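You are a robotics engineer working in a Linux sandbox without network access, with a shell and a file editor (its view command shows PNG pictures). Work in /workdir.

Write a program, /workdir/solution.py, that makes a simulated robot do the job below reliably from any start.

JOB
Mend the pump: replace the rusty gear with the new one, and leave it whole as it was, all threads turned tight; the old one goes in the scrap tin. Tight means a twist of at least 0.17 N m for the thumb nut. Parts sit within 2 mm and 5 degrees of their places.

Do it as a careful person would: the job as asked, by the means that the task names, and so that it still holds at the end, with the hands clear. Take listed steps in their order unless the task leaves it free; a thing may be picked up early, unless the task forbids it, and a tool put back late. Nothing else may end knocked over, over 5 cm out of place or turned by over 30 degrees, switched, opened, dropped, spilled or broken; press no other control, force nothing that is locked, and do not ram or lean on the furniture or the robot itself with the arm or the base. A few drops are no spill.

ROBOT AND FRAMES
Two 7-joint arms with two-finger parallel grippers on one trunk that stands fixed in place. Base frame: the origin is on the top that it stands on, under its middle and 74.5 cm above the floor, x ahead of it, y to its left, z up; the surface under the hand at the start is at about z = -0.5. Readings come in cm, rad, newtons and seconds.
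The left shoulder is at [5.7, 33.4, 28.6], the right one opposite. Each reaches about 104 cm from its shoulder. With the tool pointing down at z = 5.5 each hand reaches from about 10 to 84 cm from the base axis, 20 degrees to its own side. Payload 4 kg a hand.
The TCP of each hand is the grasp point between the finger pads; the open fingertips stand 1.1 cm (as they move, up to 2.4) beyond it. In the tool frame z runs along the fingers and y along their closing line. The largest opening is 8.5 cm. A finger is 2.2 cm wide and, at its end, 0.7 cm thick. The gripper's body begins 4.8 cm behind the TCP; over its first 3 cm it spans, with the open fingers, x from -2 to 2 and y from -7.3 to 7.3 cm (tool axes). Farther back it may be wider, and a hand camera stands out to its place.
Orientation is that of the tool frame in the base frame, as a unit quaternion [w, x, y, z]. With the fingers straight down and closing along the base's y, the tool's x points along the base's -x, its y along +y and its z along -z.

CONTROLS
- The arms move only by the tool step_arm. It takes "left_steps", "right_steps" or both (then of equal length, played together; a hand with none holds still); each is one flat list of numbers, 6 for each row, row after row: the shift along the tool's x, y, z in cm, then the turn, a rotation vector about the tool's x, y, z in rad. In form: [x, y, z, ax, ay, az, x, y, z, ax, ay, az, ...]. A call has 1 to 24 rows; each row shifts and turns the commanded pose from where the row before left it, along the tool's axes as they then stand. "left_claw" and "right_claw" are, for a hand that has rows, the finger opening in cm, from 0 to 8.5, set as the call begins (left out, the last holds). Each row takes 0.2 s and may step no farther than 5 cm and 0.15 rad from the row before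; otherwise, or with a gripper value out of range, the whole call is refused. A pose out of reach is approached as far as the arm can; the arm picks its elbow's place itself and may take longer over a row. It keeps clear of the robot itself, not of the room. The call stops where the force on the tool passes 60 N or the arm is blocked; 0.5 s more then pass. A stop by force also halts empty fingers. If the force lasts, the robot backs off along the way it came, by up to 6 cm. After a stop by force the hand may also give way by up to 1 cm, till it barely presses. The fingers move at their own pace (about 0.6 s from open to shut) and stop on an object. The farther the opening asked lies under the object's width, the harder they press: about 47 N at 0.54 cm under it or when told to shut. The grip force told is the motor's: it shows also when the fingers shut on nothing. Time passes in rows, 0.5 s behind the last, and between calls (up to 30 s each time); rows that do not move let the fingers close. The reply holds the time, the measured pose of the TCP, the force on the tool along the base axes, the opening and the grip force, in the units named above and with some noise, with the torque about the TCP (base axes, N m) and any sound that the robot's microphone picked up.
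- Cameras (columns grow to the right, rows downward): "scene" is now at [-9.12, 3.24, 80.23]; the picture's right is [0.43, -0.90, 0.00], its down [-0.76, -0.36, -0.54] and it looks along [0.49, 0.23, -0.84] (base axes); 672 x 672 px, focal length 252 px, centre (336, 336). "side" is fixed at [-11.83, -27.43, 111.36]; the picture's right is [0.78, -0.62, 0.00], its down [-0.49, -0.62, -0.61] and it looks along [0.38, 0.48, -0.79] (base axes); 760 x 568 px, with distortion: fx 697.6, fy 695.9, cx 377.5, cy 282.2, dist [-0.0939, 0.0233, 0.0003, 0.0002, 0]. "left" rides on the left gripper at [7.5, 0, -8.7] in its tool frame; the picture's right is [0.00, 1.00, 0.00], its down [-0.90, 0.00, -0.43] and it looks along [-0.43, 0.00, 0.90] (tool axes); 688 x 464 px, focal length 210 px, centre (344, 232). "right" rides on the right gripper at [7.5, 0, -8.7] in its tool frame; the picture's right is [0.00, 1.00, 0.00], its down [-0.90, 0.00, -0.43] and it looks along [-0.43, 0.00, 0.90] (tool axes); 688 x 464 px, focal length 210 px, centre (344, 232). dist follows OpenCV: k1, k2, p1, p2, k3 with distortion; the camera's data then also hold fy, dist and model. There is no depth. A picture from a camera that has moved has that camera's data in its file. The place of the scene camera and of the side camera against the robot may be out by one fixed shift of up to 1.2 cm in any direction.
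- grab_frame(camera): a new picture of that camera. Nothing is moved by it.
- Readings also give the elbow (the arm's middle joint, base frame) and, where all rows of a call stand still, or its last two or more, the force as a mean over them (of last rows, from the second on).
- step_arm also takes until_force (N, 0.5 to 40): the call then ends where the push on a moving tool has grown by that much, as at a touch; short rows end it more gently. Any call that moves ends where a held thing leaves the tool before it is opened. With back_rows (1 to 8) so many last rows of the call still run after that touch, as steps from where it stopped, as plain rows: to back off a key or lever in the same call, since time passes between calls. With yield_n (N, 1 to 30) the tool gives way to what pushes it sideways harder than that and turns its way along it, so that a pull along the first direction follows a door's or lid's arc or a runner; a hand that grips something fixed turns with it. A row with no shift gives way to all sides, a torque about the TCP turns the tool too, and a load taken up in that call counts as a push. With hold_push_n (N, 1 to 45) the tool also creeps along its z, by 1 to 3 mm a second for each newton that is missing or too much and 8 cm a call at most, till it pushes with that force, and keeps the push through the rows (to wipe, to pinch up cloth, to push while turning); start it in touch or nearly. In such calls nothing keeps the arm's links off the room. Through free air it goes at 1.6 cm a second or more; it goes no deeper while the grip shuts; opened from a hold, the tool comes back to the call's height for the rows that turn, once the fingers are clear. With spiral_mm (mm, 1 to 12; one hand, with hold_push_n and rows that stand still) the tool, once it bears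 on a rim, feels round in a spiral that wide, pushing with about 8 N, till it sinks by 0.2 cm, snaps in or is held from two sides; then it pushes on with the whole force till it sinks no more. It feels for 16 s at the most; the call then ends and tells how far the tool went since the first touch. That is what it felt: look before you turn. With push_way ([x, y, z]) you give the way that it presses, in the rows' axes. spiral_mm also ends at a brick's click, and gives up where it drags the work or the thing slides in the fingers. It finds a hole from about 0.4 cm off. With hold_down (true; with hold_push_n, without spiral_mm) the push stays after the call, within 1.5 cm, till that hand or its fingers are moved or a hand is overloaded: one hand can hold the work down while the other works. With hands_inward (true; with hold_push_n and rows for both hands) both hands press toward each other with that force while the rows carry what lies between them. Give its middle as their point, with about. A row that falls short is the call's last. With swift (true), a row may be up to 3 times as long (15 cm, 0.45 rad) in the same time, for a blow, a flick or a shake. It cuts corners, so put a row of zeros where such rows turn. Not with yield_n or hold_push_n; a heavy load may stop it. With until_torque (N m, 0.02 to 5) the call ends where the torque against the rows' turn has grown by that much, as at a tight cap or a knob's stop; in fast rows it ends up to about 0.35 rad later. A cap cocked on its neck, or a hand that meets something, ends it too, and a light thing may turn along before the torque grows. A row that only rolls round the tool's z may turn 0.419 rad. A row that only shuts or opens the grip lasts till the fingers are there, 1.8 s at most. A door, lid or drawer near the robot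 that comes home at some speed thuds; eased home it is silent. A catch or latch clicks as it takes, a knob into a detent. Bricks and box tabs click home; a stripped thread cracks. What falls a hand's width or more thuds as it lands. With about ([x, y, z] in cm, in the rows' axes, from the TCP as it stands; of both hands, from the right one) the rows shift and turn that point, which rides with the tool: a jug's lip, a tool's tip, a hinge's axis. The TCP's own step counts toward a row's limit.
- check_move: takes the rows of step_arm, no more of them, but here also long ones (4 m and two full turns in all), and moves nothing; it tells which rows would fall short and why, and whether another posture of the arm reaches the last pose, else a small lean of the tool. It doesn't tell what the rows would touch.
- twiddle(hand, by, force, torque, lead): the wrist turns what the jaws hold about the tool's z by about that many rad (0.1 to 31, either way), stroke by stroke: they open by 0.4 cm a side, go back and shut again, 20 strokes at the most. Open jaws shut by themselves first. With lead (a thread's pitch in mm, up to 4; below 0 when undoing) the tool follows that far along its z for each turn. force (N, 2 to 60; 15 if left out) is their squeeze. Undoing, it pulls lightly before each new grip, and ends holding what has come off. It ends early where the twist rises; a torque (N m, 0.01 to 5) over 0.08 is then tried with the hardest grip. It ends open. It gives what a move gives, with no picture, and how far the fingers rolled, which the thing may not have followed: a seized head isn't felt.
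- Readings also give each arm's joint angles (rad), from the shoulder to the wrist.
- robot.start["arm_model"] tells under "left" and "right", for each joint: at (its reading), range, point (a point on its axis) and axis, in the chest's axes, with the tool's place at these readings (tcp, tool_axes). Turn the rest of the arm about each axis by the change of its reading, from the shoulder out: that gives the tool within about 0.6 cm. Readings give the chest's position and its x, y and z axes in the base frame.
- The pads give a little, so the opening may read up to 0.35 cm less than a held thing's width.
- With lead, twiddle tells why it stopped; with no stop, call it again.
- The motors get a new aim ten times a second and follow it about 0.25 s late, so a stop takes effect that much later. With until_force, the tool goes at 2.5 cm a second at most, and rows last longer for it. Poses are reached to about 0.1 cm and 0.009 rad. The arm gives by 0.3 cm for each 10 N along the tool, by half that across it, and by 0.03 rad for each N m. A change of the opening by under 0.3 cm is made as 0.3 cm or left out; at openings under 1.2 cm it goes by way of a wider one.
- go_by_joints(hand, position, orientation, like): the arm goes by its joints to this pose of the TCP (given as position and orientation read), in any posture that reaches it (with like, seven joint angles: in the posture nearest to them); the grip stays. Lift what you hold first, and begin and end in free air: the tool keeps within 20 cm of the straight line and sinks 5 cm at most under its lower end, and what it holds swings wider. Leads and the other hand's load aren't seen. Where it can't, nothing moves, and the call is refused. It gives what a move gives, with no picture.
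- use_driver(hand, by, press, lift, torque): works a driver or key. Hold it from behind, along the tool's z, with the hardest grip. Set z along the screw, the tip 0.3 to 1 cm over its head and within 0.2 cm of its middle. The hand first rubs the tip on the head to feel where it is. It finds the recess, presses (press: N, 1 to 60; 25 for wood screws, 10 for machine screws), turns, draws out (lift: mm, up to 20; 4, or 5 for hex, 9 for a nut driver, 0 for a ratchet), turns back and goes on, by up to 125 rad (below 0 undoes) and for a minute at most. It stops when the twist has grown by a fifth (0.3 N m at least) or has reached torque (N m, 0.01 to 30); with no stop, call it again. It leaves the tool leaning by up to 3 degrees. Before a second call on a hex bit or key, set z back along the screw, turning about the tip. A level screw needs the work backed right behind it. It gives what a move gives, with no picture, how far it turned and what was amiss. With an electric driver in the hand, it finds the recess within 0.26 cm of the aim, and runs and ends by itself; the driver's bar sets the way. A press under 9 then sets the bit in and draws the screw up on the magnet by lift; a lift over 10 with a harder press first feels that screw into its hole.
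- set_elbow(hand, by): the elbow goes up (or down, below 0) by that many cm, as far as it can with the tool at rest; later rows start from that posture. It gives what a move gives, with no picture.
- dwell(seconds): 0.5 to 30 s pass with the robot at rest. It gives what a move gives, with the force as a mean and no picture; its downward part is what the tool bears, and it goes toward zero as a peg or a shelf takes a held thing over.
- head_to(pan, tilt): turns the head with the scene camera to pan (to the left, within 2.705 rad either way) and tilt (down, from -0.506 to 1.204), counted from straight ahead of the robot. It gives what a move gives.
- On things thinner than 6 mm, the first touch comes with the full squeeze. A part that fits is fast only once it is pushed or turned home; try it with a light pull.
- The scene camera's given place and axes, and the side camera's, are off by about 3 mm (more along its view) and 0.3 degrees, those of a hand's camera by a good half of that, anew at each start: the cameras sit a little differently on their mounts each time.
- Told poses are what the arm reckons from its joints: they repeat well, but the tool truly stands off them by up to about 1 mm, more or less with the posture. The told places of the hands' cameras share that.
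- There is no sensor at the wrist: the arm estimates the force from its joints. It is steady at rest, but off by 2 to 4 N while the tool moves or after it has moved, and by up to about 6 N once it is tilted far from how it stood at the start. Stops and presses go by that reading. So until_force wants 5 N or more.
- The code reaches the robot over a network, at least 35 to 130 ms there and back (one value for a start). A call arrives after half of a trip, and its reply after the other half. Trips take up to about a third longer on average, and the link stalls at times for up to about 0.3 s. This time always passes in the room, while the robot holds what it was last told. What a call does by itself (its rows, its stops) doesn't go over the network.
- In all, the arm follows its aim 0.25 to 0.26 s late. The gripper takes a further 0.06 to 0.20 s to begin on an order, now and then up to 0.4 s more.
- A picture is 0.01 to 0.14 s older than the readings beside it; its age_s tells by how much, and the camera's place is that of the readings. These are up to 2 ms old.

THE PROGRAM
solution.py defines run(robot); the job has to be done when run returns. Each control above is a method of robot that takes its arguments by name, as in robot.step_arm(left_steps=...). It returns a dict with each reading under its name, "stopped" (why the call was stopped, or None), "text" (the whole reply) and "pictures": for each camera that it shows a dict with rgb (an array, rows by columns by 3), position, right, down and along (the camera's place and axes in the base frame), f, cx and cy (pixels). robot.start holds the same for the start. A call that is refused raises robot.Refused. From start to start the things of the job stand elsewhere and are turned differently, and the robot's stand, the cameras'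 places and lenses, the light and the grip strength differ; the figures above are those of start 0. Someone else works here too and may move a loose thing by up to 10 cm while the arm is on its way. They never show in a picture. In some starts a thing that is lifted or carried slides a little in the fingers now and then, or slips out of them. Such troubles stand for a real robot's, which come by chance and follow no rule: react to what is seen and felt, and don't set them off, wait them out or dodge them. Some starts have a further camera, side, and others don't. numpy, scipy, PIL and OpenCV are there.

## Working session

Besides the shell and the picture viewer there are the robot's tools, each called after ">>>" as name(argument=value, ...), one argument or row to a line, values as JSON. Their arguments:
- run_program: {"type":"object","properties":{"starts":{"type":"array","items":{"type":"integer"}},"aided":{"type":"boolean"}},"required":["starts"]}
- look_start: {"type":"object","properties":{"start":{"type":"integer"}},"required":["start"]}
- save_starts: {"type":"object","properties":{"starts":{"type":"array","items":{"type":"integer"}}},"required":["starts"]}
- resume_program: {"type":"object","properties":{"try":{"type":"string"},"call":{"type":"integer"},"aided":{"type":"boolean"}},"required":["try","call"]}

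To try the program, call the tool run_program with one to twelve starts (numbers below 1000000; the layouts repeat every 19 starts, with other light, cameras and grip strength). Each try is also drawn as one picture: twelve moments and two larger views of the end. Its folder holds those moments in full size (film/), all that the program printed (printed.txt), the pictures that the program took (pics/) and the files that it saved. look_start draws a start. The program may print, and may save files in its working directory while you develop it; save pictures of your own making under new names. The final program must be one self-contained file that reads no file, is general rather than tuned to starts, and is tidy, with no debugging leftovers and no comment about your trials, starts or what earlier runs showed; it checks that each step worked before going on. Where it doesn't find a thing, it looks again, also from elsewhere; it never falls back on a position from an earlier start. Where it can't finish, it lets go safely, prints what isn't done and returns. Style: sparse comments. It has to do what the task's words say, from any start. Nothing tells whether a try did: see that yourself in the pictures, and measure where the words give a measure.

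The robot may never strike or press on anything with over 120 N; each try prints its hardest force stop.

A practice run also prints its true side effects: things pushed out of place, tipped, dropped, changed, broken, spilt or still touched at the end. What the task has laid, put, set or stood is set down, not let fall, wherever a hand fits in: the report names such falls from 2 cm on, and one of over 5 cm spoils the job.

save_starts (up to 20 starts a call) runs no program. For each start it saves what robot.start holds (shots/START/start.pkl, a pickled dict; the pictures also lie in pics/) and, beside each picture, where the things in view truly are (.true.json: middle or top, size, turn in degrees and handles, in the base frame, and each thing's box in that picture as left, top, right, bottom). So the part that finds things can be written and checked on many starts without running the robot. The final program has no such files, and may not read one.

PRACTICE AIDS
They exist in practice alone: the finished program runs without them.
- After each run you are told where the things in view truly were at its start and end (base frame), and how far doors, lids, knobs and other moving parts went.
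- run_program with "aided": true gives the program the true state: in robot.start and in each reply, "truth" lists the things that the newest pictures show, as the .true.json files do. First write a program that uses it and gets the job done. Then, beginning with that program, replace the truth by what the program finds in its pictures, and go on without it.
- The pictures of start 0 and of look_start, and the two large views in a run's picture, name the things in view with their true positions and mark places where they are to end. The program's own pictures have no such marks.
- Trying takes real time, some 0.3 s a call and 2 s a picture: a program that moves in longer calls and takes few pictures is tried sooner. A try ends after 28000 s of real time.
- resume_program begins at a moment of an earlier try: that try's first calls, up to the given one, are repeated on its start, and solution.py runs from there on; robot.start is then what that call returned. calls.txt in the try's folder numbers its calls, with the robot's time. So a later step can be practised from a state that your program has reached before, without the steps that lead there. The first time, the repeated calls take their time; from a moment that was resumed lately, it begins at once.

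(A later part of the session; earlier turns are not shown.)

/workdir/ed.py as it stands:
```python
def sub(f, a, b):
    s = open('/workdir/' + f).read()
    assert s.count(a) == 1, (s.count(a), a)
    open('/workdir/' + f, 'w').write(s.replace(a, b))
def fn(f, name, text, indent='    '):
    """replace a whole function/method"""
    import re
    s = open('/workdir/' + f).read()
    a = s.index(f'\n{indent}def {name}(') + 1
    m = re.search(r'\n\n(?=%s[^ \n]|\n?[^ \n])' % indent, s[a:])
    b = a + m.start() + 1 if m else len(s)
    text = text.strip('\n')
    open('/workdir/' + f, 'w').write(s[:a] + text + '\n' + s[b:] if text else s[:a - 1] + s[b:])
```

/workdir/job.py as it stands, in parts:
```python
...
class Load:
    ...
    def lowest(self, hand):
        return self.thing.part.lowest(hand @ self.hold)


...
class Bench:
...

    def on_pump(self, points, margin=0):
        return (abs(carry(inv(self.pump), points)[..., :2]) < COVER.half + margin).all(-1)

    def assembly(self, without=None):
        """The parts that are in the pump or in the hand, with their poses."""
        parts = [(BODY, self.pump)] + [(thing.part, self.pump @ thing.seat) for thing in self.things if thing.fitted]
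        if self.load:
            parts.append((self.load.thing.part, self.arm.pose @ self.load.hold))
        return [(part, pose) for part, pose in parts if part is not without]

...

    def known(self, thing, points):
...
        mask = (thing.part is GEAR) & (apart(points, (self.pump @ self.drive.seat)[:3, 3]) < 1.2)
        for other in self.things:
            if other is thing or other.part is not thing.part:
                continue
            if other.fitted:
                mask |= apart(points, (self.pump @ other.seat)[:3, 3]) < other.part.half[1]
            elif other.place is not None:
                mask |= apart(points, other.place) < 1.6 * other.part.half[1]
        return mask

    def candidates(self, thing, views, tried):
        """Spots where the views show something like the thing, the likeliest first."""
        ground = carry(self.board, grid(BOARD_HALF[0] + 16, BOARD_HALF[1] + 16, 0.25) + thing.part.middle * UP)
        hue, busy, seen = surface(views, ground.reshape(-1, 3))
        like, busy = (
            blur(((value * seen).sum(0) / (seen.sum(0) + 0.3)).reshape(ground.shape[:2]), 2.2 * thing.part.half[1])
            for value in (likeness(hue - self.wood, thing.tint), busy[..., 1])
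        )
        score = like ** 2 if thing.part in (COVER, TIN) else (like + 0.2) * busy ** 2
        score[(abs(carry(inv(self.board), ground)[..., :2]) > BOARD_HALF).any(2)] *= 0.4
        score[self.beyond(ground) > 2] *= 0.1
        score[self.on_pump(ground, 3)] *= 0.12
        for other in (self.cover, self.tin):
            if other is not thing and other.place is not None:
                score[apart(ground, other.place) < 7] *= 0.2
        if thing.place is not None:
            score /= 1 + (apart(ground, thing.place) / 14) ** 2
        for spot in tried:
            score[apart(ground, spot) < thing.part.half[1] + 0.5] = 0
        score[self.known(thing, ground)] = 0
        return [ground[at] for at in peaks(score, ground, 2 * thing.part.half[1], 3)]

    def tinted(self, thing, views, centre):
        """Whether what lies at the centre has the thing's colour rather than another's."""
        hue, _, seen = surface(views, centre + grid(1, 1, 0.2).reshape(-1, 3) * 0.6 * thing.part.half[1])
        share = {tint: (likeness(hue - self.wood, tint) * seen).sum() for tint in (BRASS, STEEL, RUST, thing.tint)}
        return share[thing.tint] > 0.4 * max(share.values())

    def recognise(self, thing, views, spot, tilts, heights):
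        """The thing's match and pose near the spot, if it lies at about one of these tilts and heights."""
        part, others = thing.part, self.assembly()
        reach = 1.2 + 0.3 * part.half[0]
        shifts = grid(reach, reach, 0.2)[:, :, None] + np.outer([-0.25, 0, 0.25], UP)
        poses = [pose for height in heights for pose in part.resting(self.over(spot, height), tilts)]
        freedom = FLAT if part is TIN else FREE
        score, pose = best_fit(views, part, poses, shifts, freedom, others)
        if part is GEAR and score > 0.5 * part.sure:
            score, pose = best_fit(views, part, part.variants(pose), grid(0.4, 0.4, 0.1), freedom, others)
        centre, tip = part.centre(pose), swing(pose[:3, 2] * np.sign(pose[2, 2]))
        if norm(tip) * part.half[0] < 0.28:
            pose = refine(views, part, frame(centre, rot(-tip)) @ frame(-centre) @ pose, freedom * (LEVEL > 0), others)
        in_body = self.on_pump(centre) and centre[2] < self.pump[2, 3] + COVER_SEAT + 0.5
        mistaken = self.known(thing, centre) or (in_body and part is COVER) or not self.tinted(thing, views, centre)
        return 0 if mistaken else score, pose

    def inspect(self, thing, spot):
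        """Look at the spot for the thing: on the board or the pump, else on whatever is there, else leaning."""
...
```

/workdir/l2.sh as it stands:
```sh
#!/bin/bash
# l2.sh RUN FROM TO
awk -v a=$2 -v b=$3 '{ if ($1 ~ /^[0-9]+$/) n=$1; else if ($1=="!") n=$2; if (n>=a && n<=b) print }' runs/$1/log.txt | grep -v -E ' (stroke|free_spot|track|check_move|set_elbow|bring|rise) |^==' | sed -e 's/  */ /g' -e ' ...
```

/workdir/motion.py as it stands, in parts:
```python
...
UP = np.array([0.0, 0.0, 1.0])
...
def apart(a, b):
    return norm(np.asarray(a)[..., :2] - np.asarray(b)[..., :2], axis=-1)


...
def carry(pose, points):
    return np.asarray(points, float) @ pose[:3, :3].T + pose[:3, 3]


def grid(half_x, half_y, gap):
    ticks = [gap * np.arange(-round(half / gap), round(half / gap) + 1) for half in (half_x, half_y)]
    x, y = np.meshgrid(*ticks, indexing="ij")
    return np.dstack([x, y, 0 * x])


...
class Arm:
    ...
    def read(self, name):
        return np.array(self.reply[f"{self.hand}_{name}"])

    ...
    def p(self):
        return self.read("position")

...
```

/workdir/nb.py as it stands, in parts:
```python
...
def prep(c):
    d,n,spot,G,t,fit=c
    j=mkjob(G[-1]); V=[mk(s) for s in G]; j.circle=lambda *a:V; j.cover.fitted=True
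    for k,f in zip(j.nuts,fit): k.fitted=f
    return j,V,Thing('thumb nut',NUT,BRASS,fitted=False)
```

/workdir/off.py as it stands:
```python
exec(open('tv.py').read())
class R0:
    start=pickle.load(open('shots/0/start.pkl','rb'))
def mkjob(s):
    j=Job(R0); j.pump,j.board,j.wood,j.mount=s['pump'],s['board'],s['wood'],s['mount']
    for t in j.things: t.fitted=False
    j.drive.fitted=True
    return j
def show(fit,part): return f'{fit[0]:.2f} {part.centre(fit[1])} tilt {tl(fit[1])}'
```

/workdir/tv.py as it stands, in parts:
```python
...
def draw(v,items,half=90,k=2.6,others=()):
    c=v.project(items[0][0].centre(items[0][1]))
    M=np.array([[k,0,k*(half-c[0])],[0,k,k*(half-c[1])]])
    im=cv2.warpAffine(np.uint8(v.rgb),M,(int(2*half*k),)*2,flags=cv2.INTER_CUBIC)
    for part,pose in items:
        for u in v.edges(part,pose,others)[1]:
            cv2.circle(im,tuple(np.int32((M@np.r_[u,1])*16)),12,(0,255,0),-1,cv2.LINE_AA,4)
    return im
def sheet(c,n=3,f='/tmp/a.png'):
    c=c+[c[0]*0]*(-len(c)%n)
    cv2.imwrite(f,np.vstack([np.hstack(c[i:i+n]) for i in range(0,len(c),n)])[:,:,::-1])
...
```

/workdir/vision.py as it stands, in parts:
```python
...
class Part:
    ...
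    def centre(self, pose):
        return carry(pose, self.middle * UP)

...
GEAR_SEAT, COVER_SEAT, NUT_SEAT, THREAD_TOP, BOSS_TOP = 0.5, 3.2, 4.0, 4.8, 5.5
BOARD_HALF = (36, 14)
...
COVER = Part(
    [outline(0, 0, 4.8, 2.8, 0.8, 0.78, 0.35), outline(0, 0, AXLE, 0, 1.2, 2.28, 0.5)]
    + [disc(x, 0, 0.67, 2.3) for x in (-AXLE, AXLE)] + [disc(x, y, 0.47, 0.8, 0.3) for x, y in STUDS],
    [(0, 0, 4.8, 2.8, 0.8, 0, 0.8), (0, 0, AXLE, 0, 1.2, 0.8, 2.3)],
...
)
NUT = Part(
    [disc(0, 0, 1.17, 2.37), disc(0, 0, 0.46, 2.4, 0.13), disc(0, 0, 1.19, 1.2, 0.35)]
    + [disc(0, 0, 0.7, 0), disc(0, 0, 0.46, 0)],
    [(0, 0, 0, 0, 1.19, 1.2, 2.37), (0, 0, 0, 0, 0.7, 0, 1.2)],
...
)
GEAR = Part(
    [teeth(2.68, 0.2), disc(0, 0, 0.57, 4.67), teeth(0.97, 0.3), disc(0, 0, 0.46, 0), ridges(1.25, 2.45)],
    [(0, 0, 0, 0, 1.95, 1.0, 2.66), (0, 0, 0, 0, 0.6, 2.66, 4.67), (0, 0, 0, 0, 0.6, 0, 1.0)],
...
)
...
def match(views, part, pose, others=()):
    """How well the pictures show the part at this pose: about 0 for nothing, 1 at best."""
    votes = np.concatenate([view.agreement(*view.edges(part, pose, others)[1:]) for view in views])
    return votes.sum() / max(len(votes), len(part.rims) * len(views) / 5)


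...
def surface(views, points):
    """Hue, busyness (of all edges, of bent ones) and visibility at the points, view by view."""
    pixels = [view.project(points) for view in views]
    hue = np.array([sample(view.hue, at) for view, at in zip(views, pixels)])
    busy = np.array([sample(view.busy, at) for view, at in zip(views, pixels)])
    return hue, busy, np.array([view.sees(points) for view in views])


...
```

```bash
cd /workdir && python - <<'E'
from ed import *
fn('job.py', 'known', '''
    def known(self, thing, points):
        """Which points lie on the other things of its kind whose places are known."""
        mask = np.zeros(np.shape(points)[:-1], bool)
        for other in self.things:
            place = (self.pump @ other.seat)[:3, 3] if other.fitted else other.place
            if other is self.drive and thing.part is GEAR:
                mask |= apart(points, place) < 1.5
            elif other is not thing and other.part is thing.part and place is not None:
                mask |= apart(points, place) < 1.6 * other.part.half[1]
        return mask
''')
sub('job.py', '''    def on_pump(self''', '''    def on_board(self, points, margin=0):
        return (abs(carry(inv(self.board), points)[..., :2]) - margin < BOARD_HALF).all(-1)

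    def on_pump(self''')
sub('job.py', '''        hue, busy, seen = surface(views, ground.reshape(-1, 3))
        like, busy''', '''        ground[self.on_pump(ground)] += NUT_SEAT * UP
        hue, busy, seen = surface(views, ground.reshape(-1, 3))
        like, busy''')
sub('job.py', "        score[(abs(carry(inv(self.board), ground)[..., :2]) > BOARD_HALF).any(2)] *= 0.4\n", "        score[~self.on_board(ground)] *= 0.4\n")
sub('job.py', "        score[self.on_pump(ground, 3)] *= 0.12\n", "        score[self.on_pump(ground, 3) & ~(self.on_pump(ground) & (thing.part is NUT))] *= 0.12\n")
sub('job.py', '''        shifts = grid(reach, reach, 0.2)[:, :, None] + np.outer([-0.25, 0, 0.25], UP)
''', '''        shifts = grid(reach, reach, 0.2)[:, :, None] + np.outer([-0.25, 0, 0.25], UP)
        shifts = shifts[~self.known(thing, spot + shifts)]
        if not len(shifts):
            return 0, None
''')
sub('job.py', '''        in_body = self.on_pump(centre) and centre[2] < self.pump[2, 3] + COVER_SEAT + 0.5
        mistaken = self.known(thing, centre) or (in_body and part is COVER) or not self.tinted(thing, views, centre)
''', '''        in_board = self.on_board(centre, -part.half[0]) and part.lowest(pose) < self.board[2, 3] - 0.7
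        in_body = part is COVER and self.on_pump(centre) and centre[2] < self.pump[2, 3] + COVER_SEAT + 0.5
        mistaken = in_board or in_body or self.known(thing, centre) or not self.tinted(thing, views, centre)
''')
E
cat > nb2.py <<'E'
exec(open('/workdir/nb.py').read())
def one(c):
    d,n,spot,G,t,fit=c
    j,V,th=prep(c)
    sc,P=j.inspect(th,spot)
    if P is None: P=np.eye(4)
    e=norm(NUT.centre(P)-t['centre']); th.place=spot
    rank=[apart(p,t['centre'])<1.5 for p in j.candidates(th,V,[])]
    return d,n,round(float(apart(spot,t['centre'])),1),t['tilt'],tl(P),round(e,1),round(float(sc),2),abs(tl(P)-t['tilt'])<9 and e<.5,rank.index(True) if True in rank else -1,carry(inv(j.board),NUT.centre(P)).round(1),carry(inv(j.board),t['centre']).round(1)
with mp.Pool(2) as p: R=p.map(one,C,1)
print('ok',[(r[3],r[6]) for r in sorted(R,key=lambda r:r[3]) if r[7]])
for r in R:
    if not r[7] and (r[2]<2 or r[6]>.28): print(*r[:8],r[9],r[10])
print('missed cands',[(r[0],r[1],r[2],r[10].tolist()) for r in R if r[2]<10 and r[8]<0], sum(r[2]<10 for r in R))
E
time timeout 570 python nb2.py
```

```text
ok [(0, 0.87), (0, 0.83), (0, 0.79), (0, 0.82), (0, 0.8), (0, 0.78), (0, 0.81), (0, 0.8), (0, 0.79), (0, 0.75), (0, 0.76), (0, 0.72), (0, 0.77), (0, 0.79), (0, 0.81), (0, 0.79), (0, 0.79), (0, 0.77), (0, 0.82), (0, 0.72), (0, 0.81), (0, 0.79), (69, 0.63), (69, 0.52), (69, 0.49), (69, 0.52), (69, 0.52), (69, 0.53), (69, 0.51), (70, 0.45), (70, 0.52), (70, 0.38), (70, 0.45), (70, 0.49), (72, 0.6), (90, 0.53), (90, 0.56), (90, 0.47), (90, 0.44), (90, 0.44), (90, 0.53), (90, 0.46), (90, 0.5), (90, 0.51), (90, 0.54), (90, 0.48), (180, 0.87), (180, 0.79), (180, 0.75), (180, 0.75), (180, 0.71), (180, 0.76), (180, 0.75)]
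024_start11 464 2.1 69 180.0 0.8 0.35 False [  1.6 -12.2   1.4] [  2.2 -12.6   1.1]
024_start17 552 1.5 90 0.0 29.0 0.0 False [ 24.9 -20.2   0.5] [4.7 0.1 5.2]
021_start12 841 85.0 69 30.3 114.5 0.36 False [14.3  3.3  1.2] [ -8.3 -79.6 -74.4]
021_start24 511 2.2 90 75.3 0.3 0.49 False [ 13.2 -23.8  -0.4] [ 13.3 -23.5  -0.3]
021_start24 553 1.0 90 78.9 0.3 0.48 False [ 13.3 -23.7  -0.4] [ 13.3 -23.5  -0.3]
missed cands [('024_start14', 588, 4.5, [-7.2, -1.1, 1.1]), ('024_start14', 600, 1.6, [-7.2, -1.1, 1.1])] 84
real	2m1.328s
user	3m56.626s
sys	0m2.620s
```

```bash
cd /workdir && ./l2.sh 024_start14 240 480 130 | grep -v -E 'recognise|true|check_hold|the hand met'; python tv.py 024_start14 250 345
```

```text
249 candidates -> [[28.73 35.34 2.06] [31.49 8.82 2.06] [34.2 32.04 2.06]] 
261 find -> <[30.08 35.84 2.06] yaw -74.6 tilt 92.3> 
262 choose -> [<[26.94 34.55 3.99] yaw -173.3 tilt 144.7> 2.40] 
 ! 265 right hand SHORT: row 7 (row 7: the arm would meet the other arm; short by 0.2 cm and 0.122 rad)
thumb nut: out of reach.
 ! 267 right hand SHORT: row 1 (row 1: the arm would meet the other arm; short by 2.2 cm and 0.0 rad)
280 find -> <[30.08 35.84 2.11] yaw -75.4 tilt 93.3> 
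281 choose -> [<[27.54 34.7 3.91] yaw -166.7 tilt 162.9> 2.40] 
 ! 290 row 9: touch
303 candidates -> [[28.49 35.59 2.06] [26.49 8.86 2.06] [31.74 8.81 2.06]] 
314 find -> <[30.06 35.91 2.03] yaw -74.8 tilt 93.0> 
316 choose -> [<[27.39 34.71 3.89] yaw 12.5 tilt 160.2> 2.40] 
 ! 327 row 9: touch
340 candidates -> [[28.74 35.59 2.06] [26.49 9.11 2.06] [31.74 8.81 2.06]] 
351 find -> <[30.05 35.94 2.11] yaw -73.4 tilt 93.6> 
352 choose -> [<[26.81 34.58 3.93] yaw 5.8 tilt 138.9> 2.40] 
 ! 360 row 9: touch
373 find -> <[30.02 35.93 2.24] yaw -73.6 tilt 90.1> 
376 choose -> [<[27.47 35.18 4.03] yaw -163.6 tilt 174.9> 2.40] 
 ! 384 row 8: touch
397 find -> <[30.05 35.89 2.3 ] yaw -75.1 tilt 91.8> 
402 choose -> [<[28.17 34.93 4.21] yaw -161.2 tilt 160.2> 2.40] 
 ! 411 row 10: touch
424 find -> <[30.01 35.9 2.28] yaw -73.7 tilt 90.3> 
428 choose -> [<[26.84 34.58 4.26] yaw -174.0 tilt 142.0> 2.40] 
 ! 431 right hand SHORT: row 6 (row 6: the arm would meet the robot's body; short by 0.1 cm and 0.087 rad)
thumb nut: out of reach.
 ! 433 right hand SHORT: row 1 (row 1: the arm would meet the robot's body; short by 1.8 cm and 0.0 rad)
446 find -> <[30.02 35.87 2.33] yaw -74.1 tilt 87.9> 
451 choose -> [<[27.54 35.16 4.22] yaw 15.9 tilt 177.1> 2.40] 
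465 take_up -> None hold <[2.49 0. 2.02] yaw 90.0 tilt 95.0> slid False
470 choose -> [<[40.47 9.02 4.47] yaw 120.0 tilt 145.0> 2.40] 
 ! 475 row 9: touch
 ! 476 row 4: touch
476 lower -> 0.42 d [-0.05 0.01] z 4.03 F [-2.1 -2.7 2.2] Tz 0.11 w 2.35 j [-0.01 0.5 0.74]
thumb nut: regrip.
```

```bash
cd /workdir && python - <<'E'
exec(open('/workdir/nb.py').read())
c=[c for c in C if c[0]=='024_start17' and c[1]==552][0]
j,V,th=prep(c); print(c[5],c[2],c[4]['centre'])
ims=[]
for spot in (c[2],np.array(c[4]['centre'])):
    f=j.recognise(th,V,spot,NUT.tilts,.75*np.arange(8)); print(show(f,NUT), match(V,NUT,f[1],j.assembly()), j.tinted(th,V,NUT.centre(f[1])), j.known(th,NUT.centre(f[1])))
ims+=[draw(v,[(NUT,f[1])],60,3.2,j.assembly()) for v in V]
th.place=c[2]; print(j.candidates(th,V,[]))
sheet(ims)
E
./l2.sh 024_start3 850 1030 130 | grep -v -E 'recognise|true|check_hold|the hand met'
```

```text
[True, False, True, True] [29.98  2.78 11.86] [28.5, 2.7, 5.9]
0.00 [30.02  4.75  4.67] tilt 14.9 0.43811563 False False
0.51 [28.5   2.68  5.87] tilt 91.2 0.51390916 True False
[array([28.06,  2.73,  5.89]), array([35.03, 15.13,  1.89]), array([24.46, -5.96,  1.89])]
850 candidates -> [[32.99 11.97 2.53] [38.43 12.77 2.53] [35.27 32.52 2.53]] 
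884 find -> <[36.27 34.44 2.47] yaw 0.4 tilt 180.0> 
885 choose -> [<[36.84 33.58 2.81] yaw -56.6 tilt 145.0> 2.40] 
 ! 893 row 8: touch
907 find -> <[36.27 34.46 2.46] yaw 0.1 tilt 180.0> 
908 choose -> [<[37.17 33.29 2.49] yaw 127.8 tilt 125.0> 2.40] 
 ! 920 row 9: touch
934 find -> <[36.27 34.45 2.45] yaw 0.4 tilt 180.0> 
935 choose -> [<[35.5 33.77 2.78] yaw -138.6 tilt 145.0> 2.40] 
 ! 947 row 9: touch
961 find -> <[36.27 34.45 2.46] yaw -0.6 tilt 180.0> 
962 choose -> [<[35.28 34.16 2.8 ] yaw -163.8 tilt 145.0> 2.40] 
 ! 966 right hand SHORT: row 11 (row 11: the arm would meet the other arm; short by 0.5 cm and 0.0 rad)
thumb nut: out of reach.
981 find -> <[36.27 34.44 2.5 ] yaw 1.0 tilt 180.0> 
982 choose -> [<[35.48 33.76 2.84] yaw 40.7 tilt 145.0> 2.40] 
 ! 992 row 8: touch
1006 find -> <[36.27 34.47 2.38] yaw -0.8 tilt 180.0> 
1007 choose -> [<[37. 33.74 2.72] yaw -45.2 tilt 145.0> 2.40] 
 ! 1017 row 9: touch
```

View /tmp/a.png

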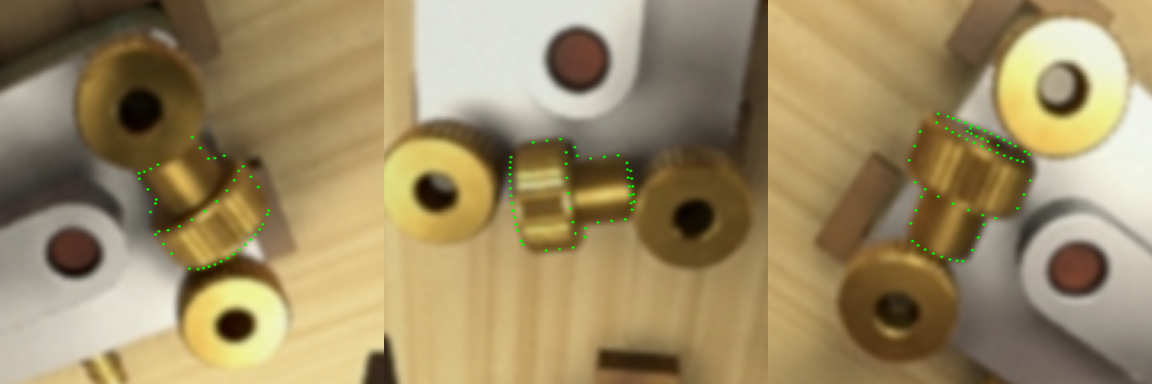

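```bash
cd /workdir && ls && wc -l motion.py vision.py job.py && cat motion.py
```

```text
bak
base.py
build.sh
cc.py
cc2.py
cd.py
ch.py
dev.py
ed.py
exp.py
exp_cov.py
exp_drop.py
exp_el.py
exp_full.py
exp_mix.py
exp_pocket.py
fk.py
fs.py
fs2.py
fs3.py
gb.py
job.py
l2.sh
lg.sh
motion.py
nb.py
nb2.py
occ.py
off.py
pf.py
pg.py
pics
pk.py
pv.py
rc.py
rc2.py
rc3.py
runs
s2.sh
shots
sm.sh
solution.py
start0
summ.py
t0.py
t1.py
t2.py
t3.py
th.py
th2.py
tv.py
vision.py
  234 motion.py
  355 vision.py
  754 job.py
 1343 total
"""Mends the gear pump: nuts and cover off, rusty gear into the tin, new gear in, cover and nuts back on."""

import contextlib
import copy
import itertools
from dataclasses import dataclass

import cv2
import numpy as np
from numpy.linalg import inv, norm
from scipy.spatial.transform import Rotation

UP = np.array([0.0, 0.0, 1.0])
STILL = [0.0] * 6
SHORT = "out of reach"
UPPER_ARM, FOREARM, HAND = 42.1, 31.4, 31.0  # lengths in cm


class Trouble(Exception):
    """The job cannot go on."""


class Mishap(Trouble):
    """A step went wrong, and another attempt may put it right."""


# Geometry


def wrap(angle, period=2 * np.pi):
    return (angle + period / 2) % period - period / 2


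def rot(vector):
    return Rotation.from_rotvec(vector).as_matrix()


def rotvec(matrix):
    return Rotation.from_matrix(matrix).as_rotvec()


def level(angle):
    return np.array([np.cos(angle), np.sin(angle), 0.0])


def bearing(vector):
    return float(np.arctan2(vector[1], vector[0]))


def apart(a, b):
    return norm(np.asarray(a)[..., :2] - np.asarray(b)[..., :2], axis=-1)


def swing(axis):
    """The rotation vector that tips the vertical onto axis."""
    return level(bearing(axis) + np.pi / 2) * np.arctan2(norm(axis[:2]), axis[2])


def frame(p, R=np.eye(3)):
    pose = np.eye(4)
    pose[:3, :3], pose[:3, 3] = R, p
    return pose


def spun(pose, angle):
    return pose @ frame(0, rot(UP * angle))


def raised(pose, height):
    return frame(height * UP) @ pose


def carry(pose, points):
    return np.asarray(points, float) @ pose[:3, :3].T + pose[:3, 3]


def grid(half_x, half_y, gap):
    ticks = [gap * np.arange(-round(half / gap), round(half / gap) + 1) for half in (half_x, half_y)]
    x, y = np.meshgrid(*ticks, indexing="ij")
    return np.dstack([x, y, 0 * x])


def tool(heading, lean=(0, 0, 0)):
    """Fingers down, the camera on the side of heading, then tipped by lean."""
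    return rot(lean) @ rot(UP * heading) @ np.diag([1.0, -1.0, -1.0])


def slanted(heading, slant):
    """The tool tipped about its closing line; a positive slant lifts the camera."""
    return tool(heading, -slant * level(heading + np.pi / 2))


def heading_and_lean(pose):
    lean = swing(-pose[:3, 2])
    return bearing(rot(-lean) @ pose[:3, 0]), lean


# Moving


class Arm:
    """One arm, moved by poses in the base frame. aim is the pose last commanded."""

    def __init__(self, robot, hand):
        self.robot, self.hand, self.reply = robot, hand, robot.start
        self.model = robot.start["arm_model"][hand]
        self.shoulder = np.add(robot.start["chest position"], self.model["point"][1])
        self.aim = self.pose

    def read(self, name):
        return np.array(self.reply[f"{self.hand}_{name}"])

    @property
    def p(self):
        return self.read("position")

    @property
    def pose(self):
        return frame(self.p, Rotation.from_quat(np.roll(self.read("orientation"), -1)).as_matrix())

    @property
    def width(self):
        return float(self.read("gripper_width"))

    @property
    def flipped(self):
        roll, bend = self.read("joint angles")[4:6]
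        return abs(roll) > 1.5 or bend < 0

    def outward(self, p):
        return bearing(p - self.shoulder)

    def wrist(self, pose):
        """Roughly the last joint's angle, which cannot pass half a turn."""
        return wrap(heading_and_lean(pose)[0] - self.outward(pose[:3, 3]))

    def bend(self, pose):
        """The sine of the wrist's bend toward the shoulder, elbow on top; past zero the wrist may flip over."""
        ray = carry(pose, -HAND * UP) - self.shoulder
        cosine = (FOREARM ** 2 + ray @ ray - UPPER_ARM ** 2) / (2 * FOREARM * norm(ray))
        pitch = np.arcsin(ray[2] / norm(ray)) - np.arccos(np.clip(cosine, -1, 1))
        return pose[:3, 2] @ (np.sin(pitch) * level(bearing(ray)) - np.cos(pitch) * UP)

    def upright(self, p, wrist=None):
        return frame(p, tool(self.outward(p) + (self.wrist(self.aim) if wrist is None else wrist)))

    def step(self, rows, claw=None, **options):
        """Play the rows and return why they ended early, if they did."""
        if claw is not None:
            options[f"{self.hand}_claw"] = float(claw)
        rows = np.reshape(rows, (-1, 6)).astype(float)
        for first in range(0, len(rows), 24):
            options[f"{self.hand}_steps"] = rows[first:first + 24].ravel().tolist()
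            self.reply = self.robot.step_arm(**options)
            if self.reply["stopped"] or SHORT in self.reply["text"]:
                self.aim = self.pose
                return self.reply["stopped"] or SHORT
            for row in rows[first:first + 24]:
                self.aim = self.aim @ frame(row[:3], rot(row[3:]))
        return None

    def rows(self, poses, pace=4.0, turn_pace=0.145):
        rows = []
        for start, end in zip([self.aim] + poses, poses):
            (heading, lean), (_, last_lean) = heading_and_lean(start), heading_and_lean(end)
            turn = self.wrist(end) - self.wrist(start) + wrap(self.outward(end[:3, 3]) - self.outward(start[:3, 3]))
            shift, before = end[:3, 3] - start[:3, 3], start[:3, :3]
            count = int(max(norm(shift) / pace, (abs(turn) + norm(last_lean - lean)) / turn_pace)) + 1
            for share in np.arange(1, count + 1) / count:
                after = tool(heading + share * turn, lean + share * (last_lean - lean))
                rows.append(np.r_[before.T @ shift / count, rotvec(before.T @ after)].round(7))
                before = after
        return rows

    def reaches(self, poses):
        rows = np.ravel(self.rows(poses, 20, 0.5)[:24]).tolist()
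        return "every row is in reach" in self.robot.check_move(**{f"{self.hand}_steps": rows})["text"]

    def move(self, pose, pace=4.0, **options):
        return self.step(self.rows([pose], pace), **options)

    def twist(self, angle, advance=0.0, pace=0.2, **options):
        """Roll about the fingers; a positive angle tightens a thread and lowers the wrist's angle."""
        count = int(abs(angle) / pace) + 1
        return self.step([[0, 0, advance / count, 0, 0, angle / count]] * count, **options)

    def claw(self, opening):
        self.step([STILL], claw=opening)

    def rest(self, count):
        self.step([STILL] * count)

    def settle(self, pose):
        """With nothing pressing on the hand: take out what is left between it and the pose."""
        self.rest(1)
        for _ in range(3):
            error = inv(pose) @ self.pose
            if norm(error[:3, 3]) < 0.05 and norm(rotvec(error[:3, :3])) < 0.01:
                break
            self.aim = self.pose
            self.step(self.rows([pose]) + [STILL] * 2)

    def raise_elbow(self):
        """Bring back an elbow that has swung to one side, where it could meet the room."""
        wrist = carry(self.pose, -HAND * UP)
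        sag = (self.read("elbow") - self.shoulder) @ level(self.outward(wrist) + np.pi / 2)
        if abs(sag) > 11:
            with contextlib.suppress(self.robot.Refused):
                self.reply = self.robot.set_elbow(hand=self.hand, by=float(sag ** 2 / 80))

    def adopt(self, angles):
        """Go to the posture with these joint angles, if the arm can."""
        pose = frame(self.robot.start["chest position"])
        for angle, at, point, axis in zip(angles, self.model["at"], self.model["point"], self.model["axis"]):
            pose = pose @ frame(point, rot(np.multiply(axis, angle - at))) @ frame(np.negative(point))
        pose = pose @ frame(self.model["tcp"], np.transpose(self.model["tool_axes"]))
        with contextlib.suppress(self.robot.Refused):
            self.reply = self.robot.go_by_joints(
                hand=self.hand,
                position=pose[:3, 3].tolist(),
                orientation=np.roll(Rotation.from_matrix(pose[:3, :3]).as_quat(), 1).tolist(),
                like=[float(angle) for angle in angles],
            )
            self.aim = self.pose

    def retract(self):
        """Rise, unwind the wrist and go to a plain posture: hand drawn in, elbow on top."""
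        self.step([np.r_[max(30 - self.p[2], 0) / 8 * self.aim[2, :3], 0, 0, 0]] * 8)
        turn = -np.sign(self.shoulder[1]) * self.outward(self.p)
        if self.flipped:
            roll, bend, spin = self.read("joint angles")[4:]
            self.adopt([turn, -0.1, 0, 2.3, roll, 0.2 * np.sign(bend), spin / 2])
            self.adopt([turn, -0.1, 0, 2.3, 0, 0.2, 0])
        self.adopt([turn, 0.1, 0, 1.6, 0, np.pi - 1.7, 0])
```

```bash
cd /workdir && cat vision.py
```

```text
# Shapes


def outline(x, y, half_x, half_y, radius, z, gap=0.25):
    """Points and tangents round a rectangle grown by radius: a disc, a slot or a plate."""
    fine = []
    for quarter, (sx, sy) in enumerate([(1, 1), (-1, 1), (-1, -1), (1, -1)]):
        angle = (quarter + np.linspace(0, 1, 16)) * np.pi / 2
        fine += zip(x + sx * half_x + radius * np.cos(angle), y + sy * half_y + radius * np.sin(angle))
    return resample(np.array(fine), z, gap)


def resample(loop, z, gap):
    loop = np.c_[loop, np.full(len(loop), z)]
    loop = np.r_[loop, loop[:1]]
    run = np.r_[0, np.cumsum(norm(np.diff(loop, axis=0), axis=1))]
    count = 12 * int(np.ceil(run[-1] / gap / 12))
    marks = (np.arange(count) + 0.5) * run[-1] / count
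    before, after = (np.stack([np.interp(marks + d, run, c) for c in loop.T], 1) for d in (-0.02, 0.02))
    return np.c_[(before + after) / 2, (after - before) / 0.04]


def hidden(points, eye, solids):
    """Which points the solids (x, y, half x, half y, radius, foot, top) hide from the eye."""
    start, ray = points.T.copy(), (eye - points + 1e-9).T.copy()
    out = np.zeros(len(points), bool)
    for x, y, hx, hy, radius, foot, top in solids:
        low = ([[x - hx - radius], [y - hy - radius], [foot + 0.03]] - start) / ray
        high = ([[x + hx + radius], [y + hy + radius], [top - 0.03]] - start) / ray
        enter = np.maximum(np.minimum(low, high).max(0), 0)
        leave = np.minimum(np.maximum(low, high).min(0), 1)
        hit = np.flatnonzero(enter < leave)
        qx, qy = start[:2, None, hit] + np.linspace(enter[hit], leave[hit], 7) * ray[:2, None, hit]
        beyond = np.hypot(np.maximum(abs(qx - x) - hx, 0), np.maximum(abs(qy - y) - hy, 0))
        out[hit] |= (beyond < radius - 0.02).any(0)
    return out


def fingertip(opening):
    return 2.4 - 1.3 * (opening / 8.5) ** 2.3


def gripper(opening):
    tip, solids = fingertip(opening), [(0, 0, 0, 1, 3.7, -14, -6.0)]
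    for side in (-1, 1):
        solids.append((0, side * (opening / 2 + 0.6), 1.1, 0.6, 0.12, tip - 3.9, tip + 0.15))
        solids.append((0, side * (opening / 2 + 2.2), 1.5, 1.9, 0.2, -7, tip - 2.8))
    return solids


def disc(x, y, radius, z, gap=0.2):
    return outline(x, y, 0, 0, radius, z, gap)


def ridges(foot, top):
    return [np.r_[2.1 * level(k * TOOTH) + z * UP, UP] for k in range(12) for z in np.linspace(foot, top, 4)]


def teeth(z, gap):
    flank = [(1.39, 0.19), (1.72, 0.2), (1.92, 0.14), (2.08, 0.06)]
    tooth = np.array([(r, -w, 0) for r, w in flank] + [(r, w, 0) for r, w in flank[::-1]])
    return resample(np.vstack([tooth @ rot(UP * k * TOOTH).T for k in range(12)])[:, :2], z, gap)


class Part:
    """A rigid shape: its sharp edges and the solids that it is made of.

    middle is its centre's height on its axis, and period the turn after which it looks the same.
    tilts and leans hold the angles in degrees at which it may lie on a top, or lean on another thing.
    grips holds height on its axis, width and greatest skew in degrees; a standing part is taken by the last.
    sure is the match at which it counts as seen.
    """

    def __init__(self, rims, solids, middle=0.0, period=0.0, tilts=(0,), leans=(), grips=(), sure=0.6):
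        self.rims, self.solids, self.middle, self.period = np.vstack(rims), solids, middle, period
        self.tilts, self.leans, self.grips, self.sure = tilts, leans, grips, sure
        self.half = self.rims[:, :2].max(0)
        self.skin = np.vstack([np.zeros(6)] + rims + [outline(*solid[:6]) for solid in solids])[:, :3]
        self.spins = np.linspace(0, period, int(period * self.half[0] / 0.4) + 1, endpoint=False)

    def centre(self, pose):
        return carry(pose, self.middle * UP)

    def lowest(self, pose):
        return carry(pose, self.skin)[:, 2].min()

    def edges(self, eye):
        edges = [self.rims]
        for x, y, half_x, half_y, radius, foot, top in self.solids:
            reach = apart(eye, (x, y))
            if half_x == half_y == 0 and radius < min(1.3, reach):
                for side in (-1, 1):
                    flank = [x, y, 0] + radius * level(bearing(eye - [x, y, 0]) + side * np.arccos(radius / reach))
                    edges += [np.r_[flank + z * UP, UP] for z in np.arange(foot + 0.2, top - 0.15, 0.3)]
        edges = np.vstack(edges)
        rays = edges[:, :3] - eye
        edges = edges[np.abs((rays * edges[:, 3:]).sum(1)) < 0.85 * norm(rays, axis=1)]
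        return edges[~hidden(edges[:, :3], eye, self.solids)]

    def resting(self, place, tilts):
        """The poses in which the part touches a top at this place."""
        for tilt in np.radians(tilts):
            ways, spins = [0], self.spins
            if np.sin(tilt) > 0.1:
                ways, spins = np.arange(0, 2 * np.pi, min(0.4 / self.half[0], 0.262)), spins[::len(spins) // 4 or 1]
            for way, spin in itertools.product(ways, spins):
                pose = spun(frame(place, rot(UP * way) @ rot([tilt, 0, 0])), spin) @ frame(-self.middle * UP)
                yield raised(pose, place[2] - self.lowest(pose))

    def variants(self, pose):
        """Poses that may be taken for this one: tipped, spun, or turned end for end."""
        middle = frame(self.middle * UP)
        for tip, flip, spin in itertools.product(grid(0.3, 0.3, 0.15).reshape(-1, 3), (0, np.pi), self.spins):
            yield spun(pose @ middle @ frame(0, rot(tip) @ rot([flip, 0, 0])), spin) @ inv(middle)


# The parts' sizes in cm. The pump's x axis runs from the drive gear to the gear that is changed.
STUDS = [(4.5, -2.6), (-4.5, 2.6), (-4.5, -2.6), (4.5, 2.6)]
AXLE, TOOTH, PITCH = 1.8, np.pi / 6, 0.125
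GEAR_SEAT, COVER_SEAT, NUT_SEAT, THREAD_TOP, BOSS_TOP = 0.5, 3.2, 4.0, 4.8, 5.5
BOARD_HALF = (36, 14)
POCKETS = np.vstack([disc(x, 0, 2.18, 3.15) for x in (-AXLE, AXLE)])

BODY = Part(
    [outline(0, 0, 4.8, 2.8, 0.8, 3.15, 0.35), POCKETS[apart(abs(POCKETS), (AXLE, 0)) > 2.15]],
    [(0, 0, 4.8, 2.8, 0.8, 0, 3.15), (0, 0, 0.3, 5.6, 0.3, 1.0, 2.3)]
    + [(x, y, 0, 0, 0.38, 3.2, 5.5) for x, y in STUDS],
)
COVER = Part(
    [outline(0, 0, 4.8, 2.8, 0.8, 0.78, 0.35), outline(0, 0, AXLE, 0, 1.2, 2.28, 0.5)]
    + [disc(x, 0, 0.67, 2.3) for x in (-AXLE, AXLE)] + [disc(x, y, 0.47, 0.8, 0.3) for x, y in STUDS],
    [(0, 0, 4.8, 2.8, 0.8, 0, 0.8), (0, 0, AXLE, 0, 1.2, 0.8, 2.3)],
    middle=0.8, period=np.pi, leans=(18, 33, 50), grips=[(1.65, 2.4, 70)], sure=0.62,
)
NUT = Part(
    [disc(0, 0, 1.17, 2.37), disc(0, 0, 0.46, 2.4, 0.13), disc(0, 0, 1.19, 1.2, 0.35)]
    + [disc(0, 0, 0.7, 0), disc(0, 0, 0.46, 0)],
    [(0, 0, 0, 0, 1.19, 1.2, 2.37), (0, 0, 0, 0, 0.7, 0, 1.2)],
    middle=1.2, tilts=(0, 35, 67, 90, 180), grips=[(1.8, 2.4, 145)], sure=0.45,
)
GEAR = Part(
    [teeth(2.68, 0.2), disc(0, 0, 0.57, 4.67), teeth(0.97, 0.3), disc(0, 0, 0.46, 0), ridges(1.25, 2.45)],
    [(0, 0, 0, 0, 1.95, 1.0, 2.66), (0, 0, 0, 0, 0.6, 2.66, 4.67), (0, 0, 0, 0, 0.6, 0, 1.0)],
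    middle=1.85, period=TOOTH, tilts=(0, 31, 60, 90, 128, 180), grips=[(1.6, 4.1, 145), (3.6, 1.2, 90)], sure=0.36,
)
SUNK_GEAR = Part([teeth(2.68, 0.2), disc(0, 0, 0.57, 4.67)], GEAR.solids[1:2], middle=1.85, period=TOOTH, sure=0.3)
DRIVE_GEAR = Part([teeth(2.68, 0.2)], [(0, 0, 0, 0, 0.6, 2.68, 6.2)], middle=1.85, period=TOOTH, sure=0.25)
TIN = Part([outline(0, 0, 4.8, 3.8, 1.2, 3.0, 0.4)], [], middle=1.5, period=np.pi, sure=0.65)
TIN_FLOOR = 0.4


# Seeing

# Hues as they differ from the board's wood.
BRASS, STEEL, RUST, RED = (0.06, -0.39), (-0.1, 0.26), (0.28, -0.02), (0.77, 0.17)

# How far a fit may move a part along and about the axes, and the camera on its mount.
FREE = np.array([1, 1, 1, 0.2, 0.2, 0.2])
LEVEL = FREE * [1, 1, 1, 0, 0, 1]
FLAT = FREE * [1, 1, 0, 0, 0, 1]
ON_AXLE = np.array([0.03, 0.03, 1, 0, 0, 0.2])
IN_FINGERS = np.array([0.1, 0.02, 0.02, 0, 0.05, 0.05])
MOUNT = np.array([0.2, 0.2, 0.3, 0.003, 0.003, 0.003])


def sample(image, pixels):
    flat = np.float32(pixels).reshape(-1, 2)
    padded = np.resize(flat, (len(flat) // 1024 + 1, 1024, 2))
    values = cv2.remap(image, padded, None, cv2.INTER_LINEAR)
    return values.reshape((-1,) + image.shape[2:])[:len(flat)].reshape(pixels.shape[:-1] + image.shape[2:])


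def blur(image, sigma):
    return cv2.GaussianBlur(np.float32(image), (0, 0), sigma)


def likeness(hue, tint):
    """From 0 to 1, how much a hue, counted from the wood's, looks like the tint."""
    along = hue @ tint / norm(tint)
    return np.clip(along / norm(tint), 0, 1) * np.clip(along / (norm(hue, axis=-1) + 1e-6), 0, 1) ** 6


class View:
    """A picture with its camera. mount is the camera's error on its mount: shift, then turn."""

    def __init__(self, picture, mount=np.zeros(6), hand=None, opening=None):
        axes = np.array([picture[name] for name in ("right", "down", "along")]).T
        self.told, self.mount, self.hand, self.opening = frame(picture["position"], axes), mount, hand, opening
        self.focal, self.centre = picture["f"], np.array([picture["cx"], picture["cy"]]) - 0.5
        self.size = np.array(picture["rgb"].shape[1::-1])
        self.rgb = blur(picture["rgb"], 0.7)
        self.tone = np.sqrt(self.rgb + 8)
        self.hue = 2 * np.log(self.tone[..., [0, 2]] / self.tone[..., [1]])
        gy, gx = np.gradient(self.tone, axis=(0, 1))
        xx, yy, xy = (blur((a * b).sum(2), 0.7) for a, b in ((gx, gx), (gy, gy), (gx, gy)))
        self.grain = np.dstack([xx - yy, 2 * xy]) / (xx + yy + 0.06)[..., None]
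        edgy = blur(norm(self.grain, axis=2), 3)
        self.busy = np.dstack([edgy, edgy - norm(blur(self.grain, 3), axis=2)])

    @property
    def camera(self):
        return self.told @ frame(self.mount[:3], rot(self.mount[3:]))

    def from_hand(self):
        """The same picture with the tool frame in place of the base frame."""
        view = copy.copy(self)
        view.told, view.hand = inv(self.hand) @ self.told, np.eye(4)
        return view

    def project(self, points):
        q = carry(inv(self.camera), points)
        return self.centre + self.focal * q[..., :2] / np.maximum(q[..., 2:], 0.5)

    def sees(self, points):
        """Which points lie in the picture and not behind the gripper."""
        pixels = self.project(points)
        inside = ((pixels > 6) & (pixels < self.size - 7)).all(-1)
        if self.hand is None:
            return inside
        back = inv(self.hand)
        return inside & ~hidden(carry(back, points), carry(back, self.camera[:3, 3]), gripper(self.opening))

    def edges(self, part, pose, others=()):
        """The part's visible edges: points, their pixels and their normals in the picture."""
        eye = self.camera[:3, 3]
        edges = part.edges(carry(inv(pose), eye))
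        points, ahead = carry(pose, edges[:, :3]), carry(pose, edges[:, :3] + 0.01 * edges[:, 3:])
        keep = self.sees(points)
        for other, place in others:
            back = inv(place)
            keep &= ~hidden(carry(back, points), carry(back, eye), other.solids)
        pixels = self.project(points)
        keep = np.flatnonzero(keep)[np.unique(pixels[keep] // 2 @ [1, 1024], return_index=True)[1]]
        along = self.project(ahead[keep]) - pixels[keep]
        along /= norm(along, axis=1, keepdims=True) + 1e-12
        return points[keep], pixels[keep], np.c_[-along[:, 1], along[:, 0]]

    def agreement(self, pixels, normals, even=True):
        """1 where the picture has an edge that runs as expected, down to -1 where one runs across.

        With even, lines that all run one way, as in wood grain, add up to nothing.
        """
        (x, y), grain = np.float32(normals.T), sample(self.grain, pixels)
        wanted = np.array([x * x - y * y, 2 * x * y])
        wanted -= even * wanted.sum(1, keepdims=True) / max(len(x), 1)
        return grain[..., 0] * wanted[0] + grain[..., 1] * wanted[1]

    def edge_offsets(self, pixels, normals, span):
        """How far along each normal the nearest clear edge lies, and how much to trust it."""
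        steps = np.arange(-span - 1, span + 1.01, 0.5)
        profile = sample(self.tone, pixels[:, None] + steps[:, None] * normals[:, None])
        slope = norm(profile[:, 2:] - profile[:, :-2], axis=2)
        left, middle, right, steps = slope[:, :-2], slope[:, 1:-1], slope[:, 2:], steps[2:-2]
        crests = middle * (middle >= left) * (middle > right)
        best = np.arange(len(pixels)), (crests * np.exp(-0.7 * (steps / span) ** 2)).argmax(1)
        bend = np.maximum(2 * middle[best] - left[best] - right[best], 1e-6)
        offsets = steps[best[1]] + np.clip(0.25 * (right[best] - left[best]) / bend, -0.25, 0.25)
        aligned = np.clip(self.agreement(pixels + offsets[:, None] * normals, normals, even=False), 0, 1)
        return offsets, aligned * np.minimum(crests[best] / 0.8, 1)


def match(views, part, pose, others=()):
    """How well the pictures show the part at this pose: about 0 for nothing, 1 at best."""
    votes = np.concatenate([view.agreement(*view.edges(part, pose, others)[1:]) for view in views])
    return votes.sum() / max(len(votes), len(part.rims) * len(views) / 5)


def refine(views, part, pose, freedom=LEVEL, others=(), spans=(4, 3, 2, 1.5, 1.5), mount=None):
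    """Pull the part's edges onto the pictures' edges; with mount, calibrate the camera as well.

    freedom is how far the pose may go along and about the base axes.
    """
    loose = np.r_[freedom, MOUNT * (mount is not None)] + 1e-7
    moved = np.r_[np.zeros(6), np.zeros(6) if mount is None else mount]
    for span in spans:
        slopes, offsets, trust, pivot = [], [], [], part.centre(pose)
        for view in views:
            points, pixels, normals = view.edges(part, pose, others)
            offset, weight = view.edge_offsets(pixels, normals, span)
            nudged = view.project(points[:, None] + 0.01 * np.eye(3))
            pull = ((nudged - pixels[:, None]) * normals[:, None]).sum(2) / 0.01
            axes, rays = view.camera[:3, :3], points - view.camera[:3, 3]
            slopes.append(np.c_[pull, np.cross(points - pivot, pull), -pull @ axes, np.cross(pull, rays) @ axes])
            offsets.append(offset)
            trust.append(weight)
        slopes, offsets, trust = np.vstack(slopes) * loose, np.concatenate(offsets), np.concatenate(trust)
        change = np.zeros(12)
        for _ in range(5):
            weighted = slopes.T * trust / (1 + ((offsets - slopes @ change) / (0.3 * span)) ** 2)
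            change = np.linalg.solve(weighted @ slopes + np.eye(12), weighted @ offsets - moved / loose)
        change *= loose
        moved += change
        pose = frame(pivot + change[:3], rot(change[3:6])) @ frame(-pivot) @ pose
        if mount is not None:
            mount += change[6:]
    return pose


def scan(views, part, pose, shifts, others=()):
    """The best match among shifted copies of the pose, with that copy."""
    votes, count = np.zeros(len(shifts)), 0
    for view in views:
        points, pixels, normals = view.edges(part, pose, others)
        if len(points):
            drift = view.project(points.mean(0) + shifts) - view.project(points.mean(0))
            votes += view.agreement(np.float32(pixels) + np.float32(drift)[:, None], normals).sum(1)
            count += len(points)
    return votes.max() / max(count, len(part.rims) * len(views) / 5), frame(shifts[votes.argmax()]) @ pose


def best_fit(views, part, poses, shifts, freedom, others=()):
    """Scan from each of the poses, refine the most promising, and return match and pose of the best."""
    rough = sorted((scan(views, part, pose, shifts.reshape(-1, 3), others) for pose in poses), key=lambda fit: -fit[0])
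    fine = [refine(views, part, pose, freedom, others) for _, pose in rough[:8]]
    return max(((match(views, part, pose, others), pose) for pose in fine), key=lambda fit: fit[0])


def surface(views, points):
    """Hue, busyness (of all edges, of bent ones) and visibility at the points, view by view."""
    pixels = [view.project(points) for view in views]
    hue = np.array([sample(view.hue, at) for view, at in zip(views, pixels)])
    busy = np.array([sample(view.busy, at) for view, at in zip(views, pixels)])
    return hue, busy, np.array([view.sees(points) for view in views])


def peaks(score, ground, spacing, count):
    score = score.copy()
    for _ in range(count):
        best = np.unravel_index(score.argmax(), score.shape)
        yield best
        score[apart(ground, ground[best]) < spacing] = 0


def pump_guesses(view):
    """Poses at which the head camera shows a dark, grey thing in the middle of a pale wooden board."""
    ground = grid(60, 80, 0.5) + [40, 0, 1.5]
    red, green, blue = cv2.split(sample(view.rgb, view.project(ground)))
    warm = red - blue
    pale = np.minimum(green, 3 * warm + 20)

    def contrast(image, plus, minus):
        return np.maximum(cv2.filter2D(image, -1, np.float32(plus / plus.sum() - minus / minus.sum())), 0)

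    angles, scores = np.radians(np.arange(0, 180, 3)), []
    for angle in angles:
        offset = np.abs(grid(42, 42, 0.5) @ rot(UP * angle))[..., :2]
        off_pump, off_board = (offset - COVER.half).max(2), (offset - BOARD_HALF).max(2)
        around = (off_pump > 3) & (off_pump < 9)
        edge = contrast(pale, abs(off_board + 1.5) < 1.5, abs(off_board - 1) < 1)
        scores.append(edge * contrast(warm, around, off_pump < 0) * contrast(red, around, off_pump < 1))
    in_front = (ground[..., 0] > 10) & (norm(ground, axis=2) < 75)
    turn = angles[np.argmax(scores, 0)]
    return [spun(frame(ground[at]), turn[at]) for at in peaks(np.max(scores, 0) * in_front, ground, 8, 2)]
```

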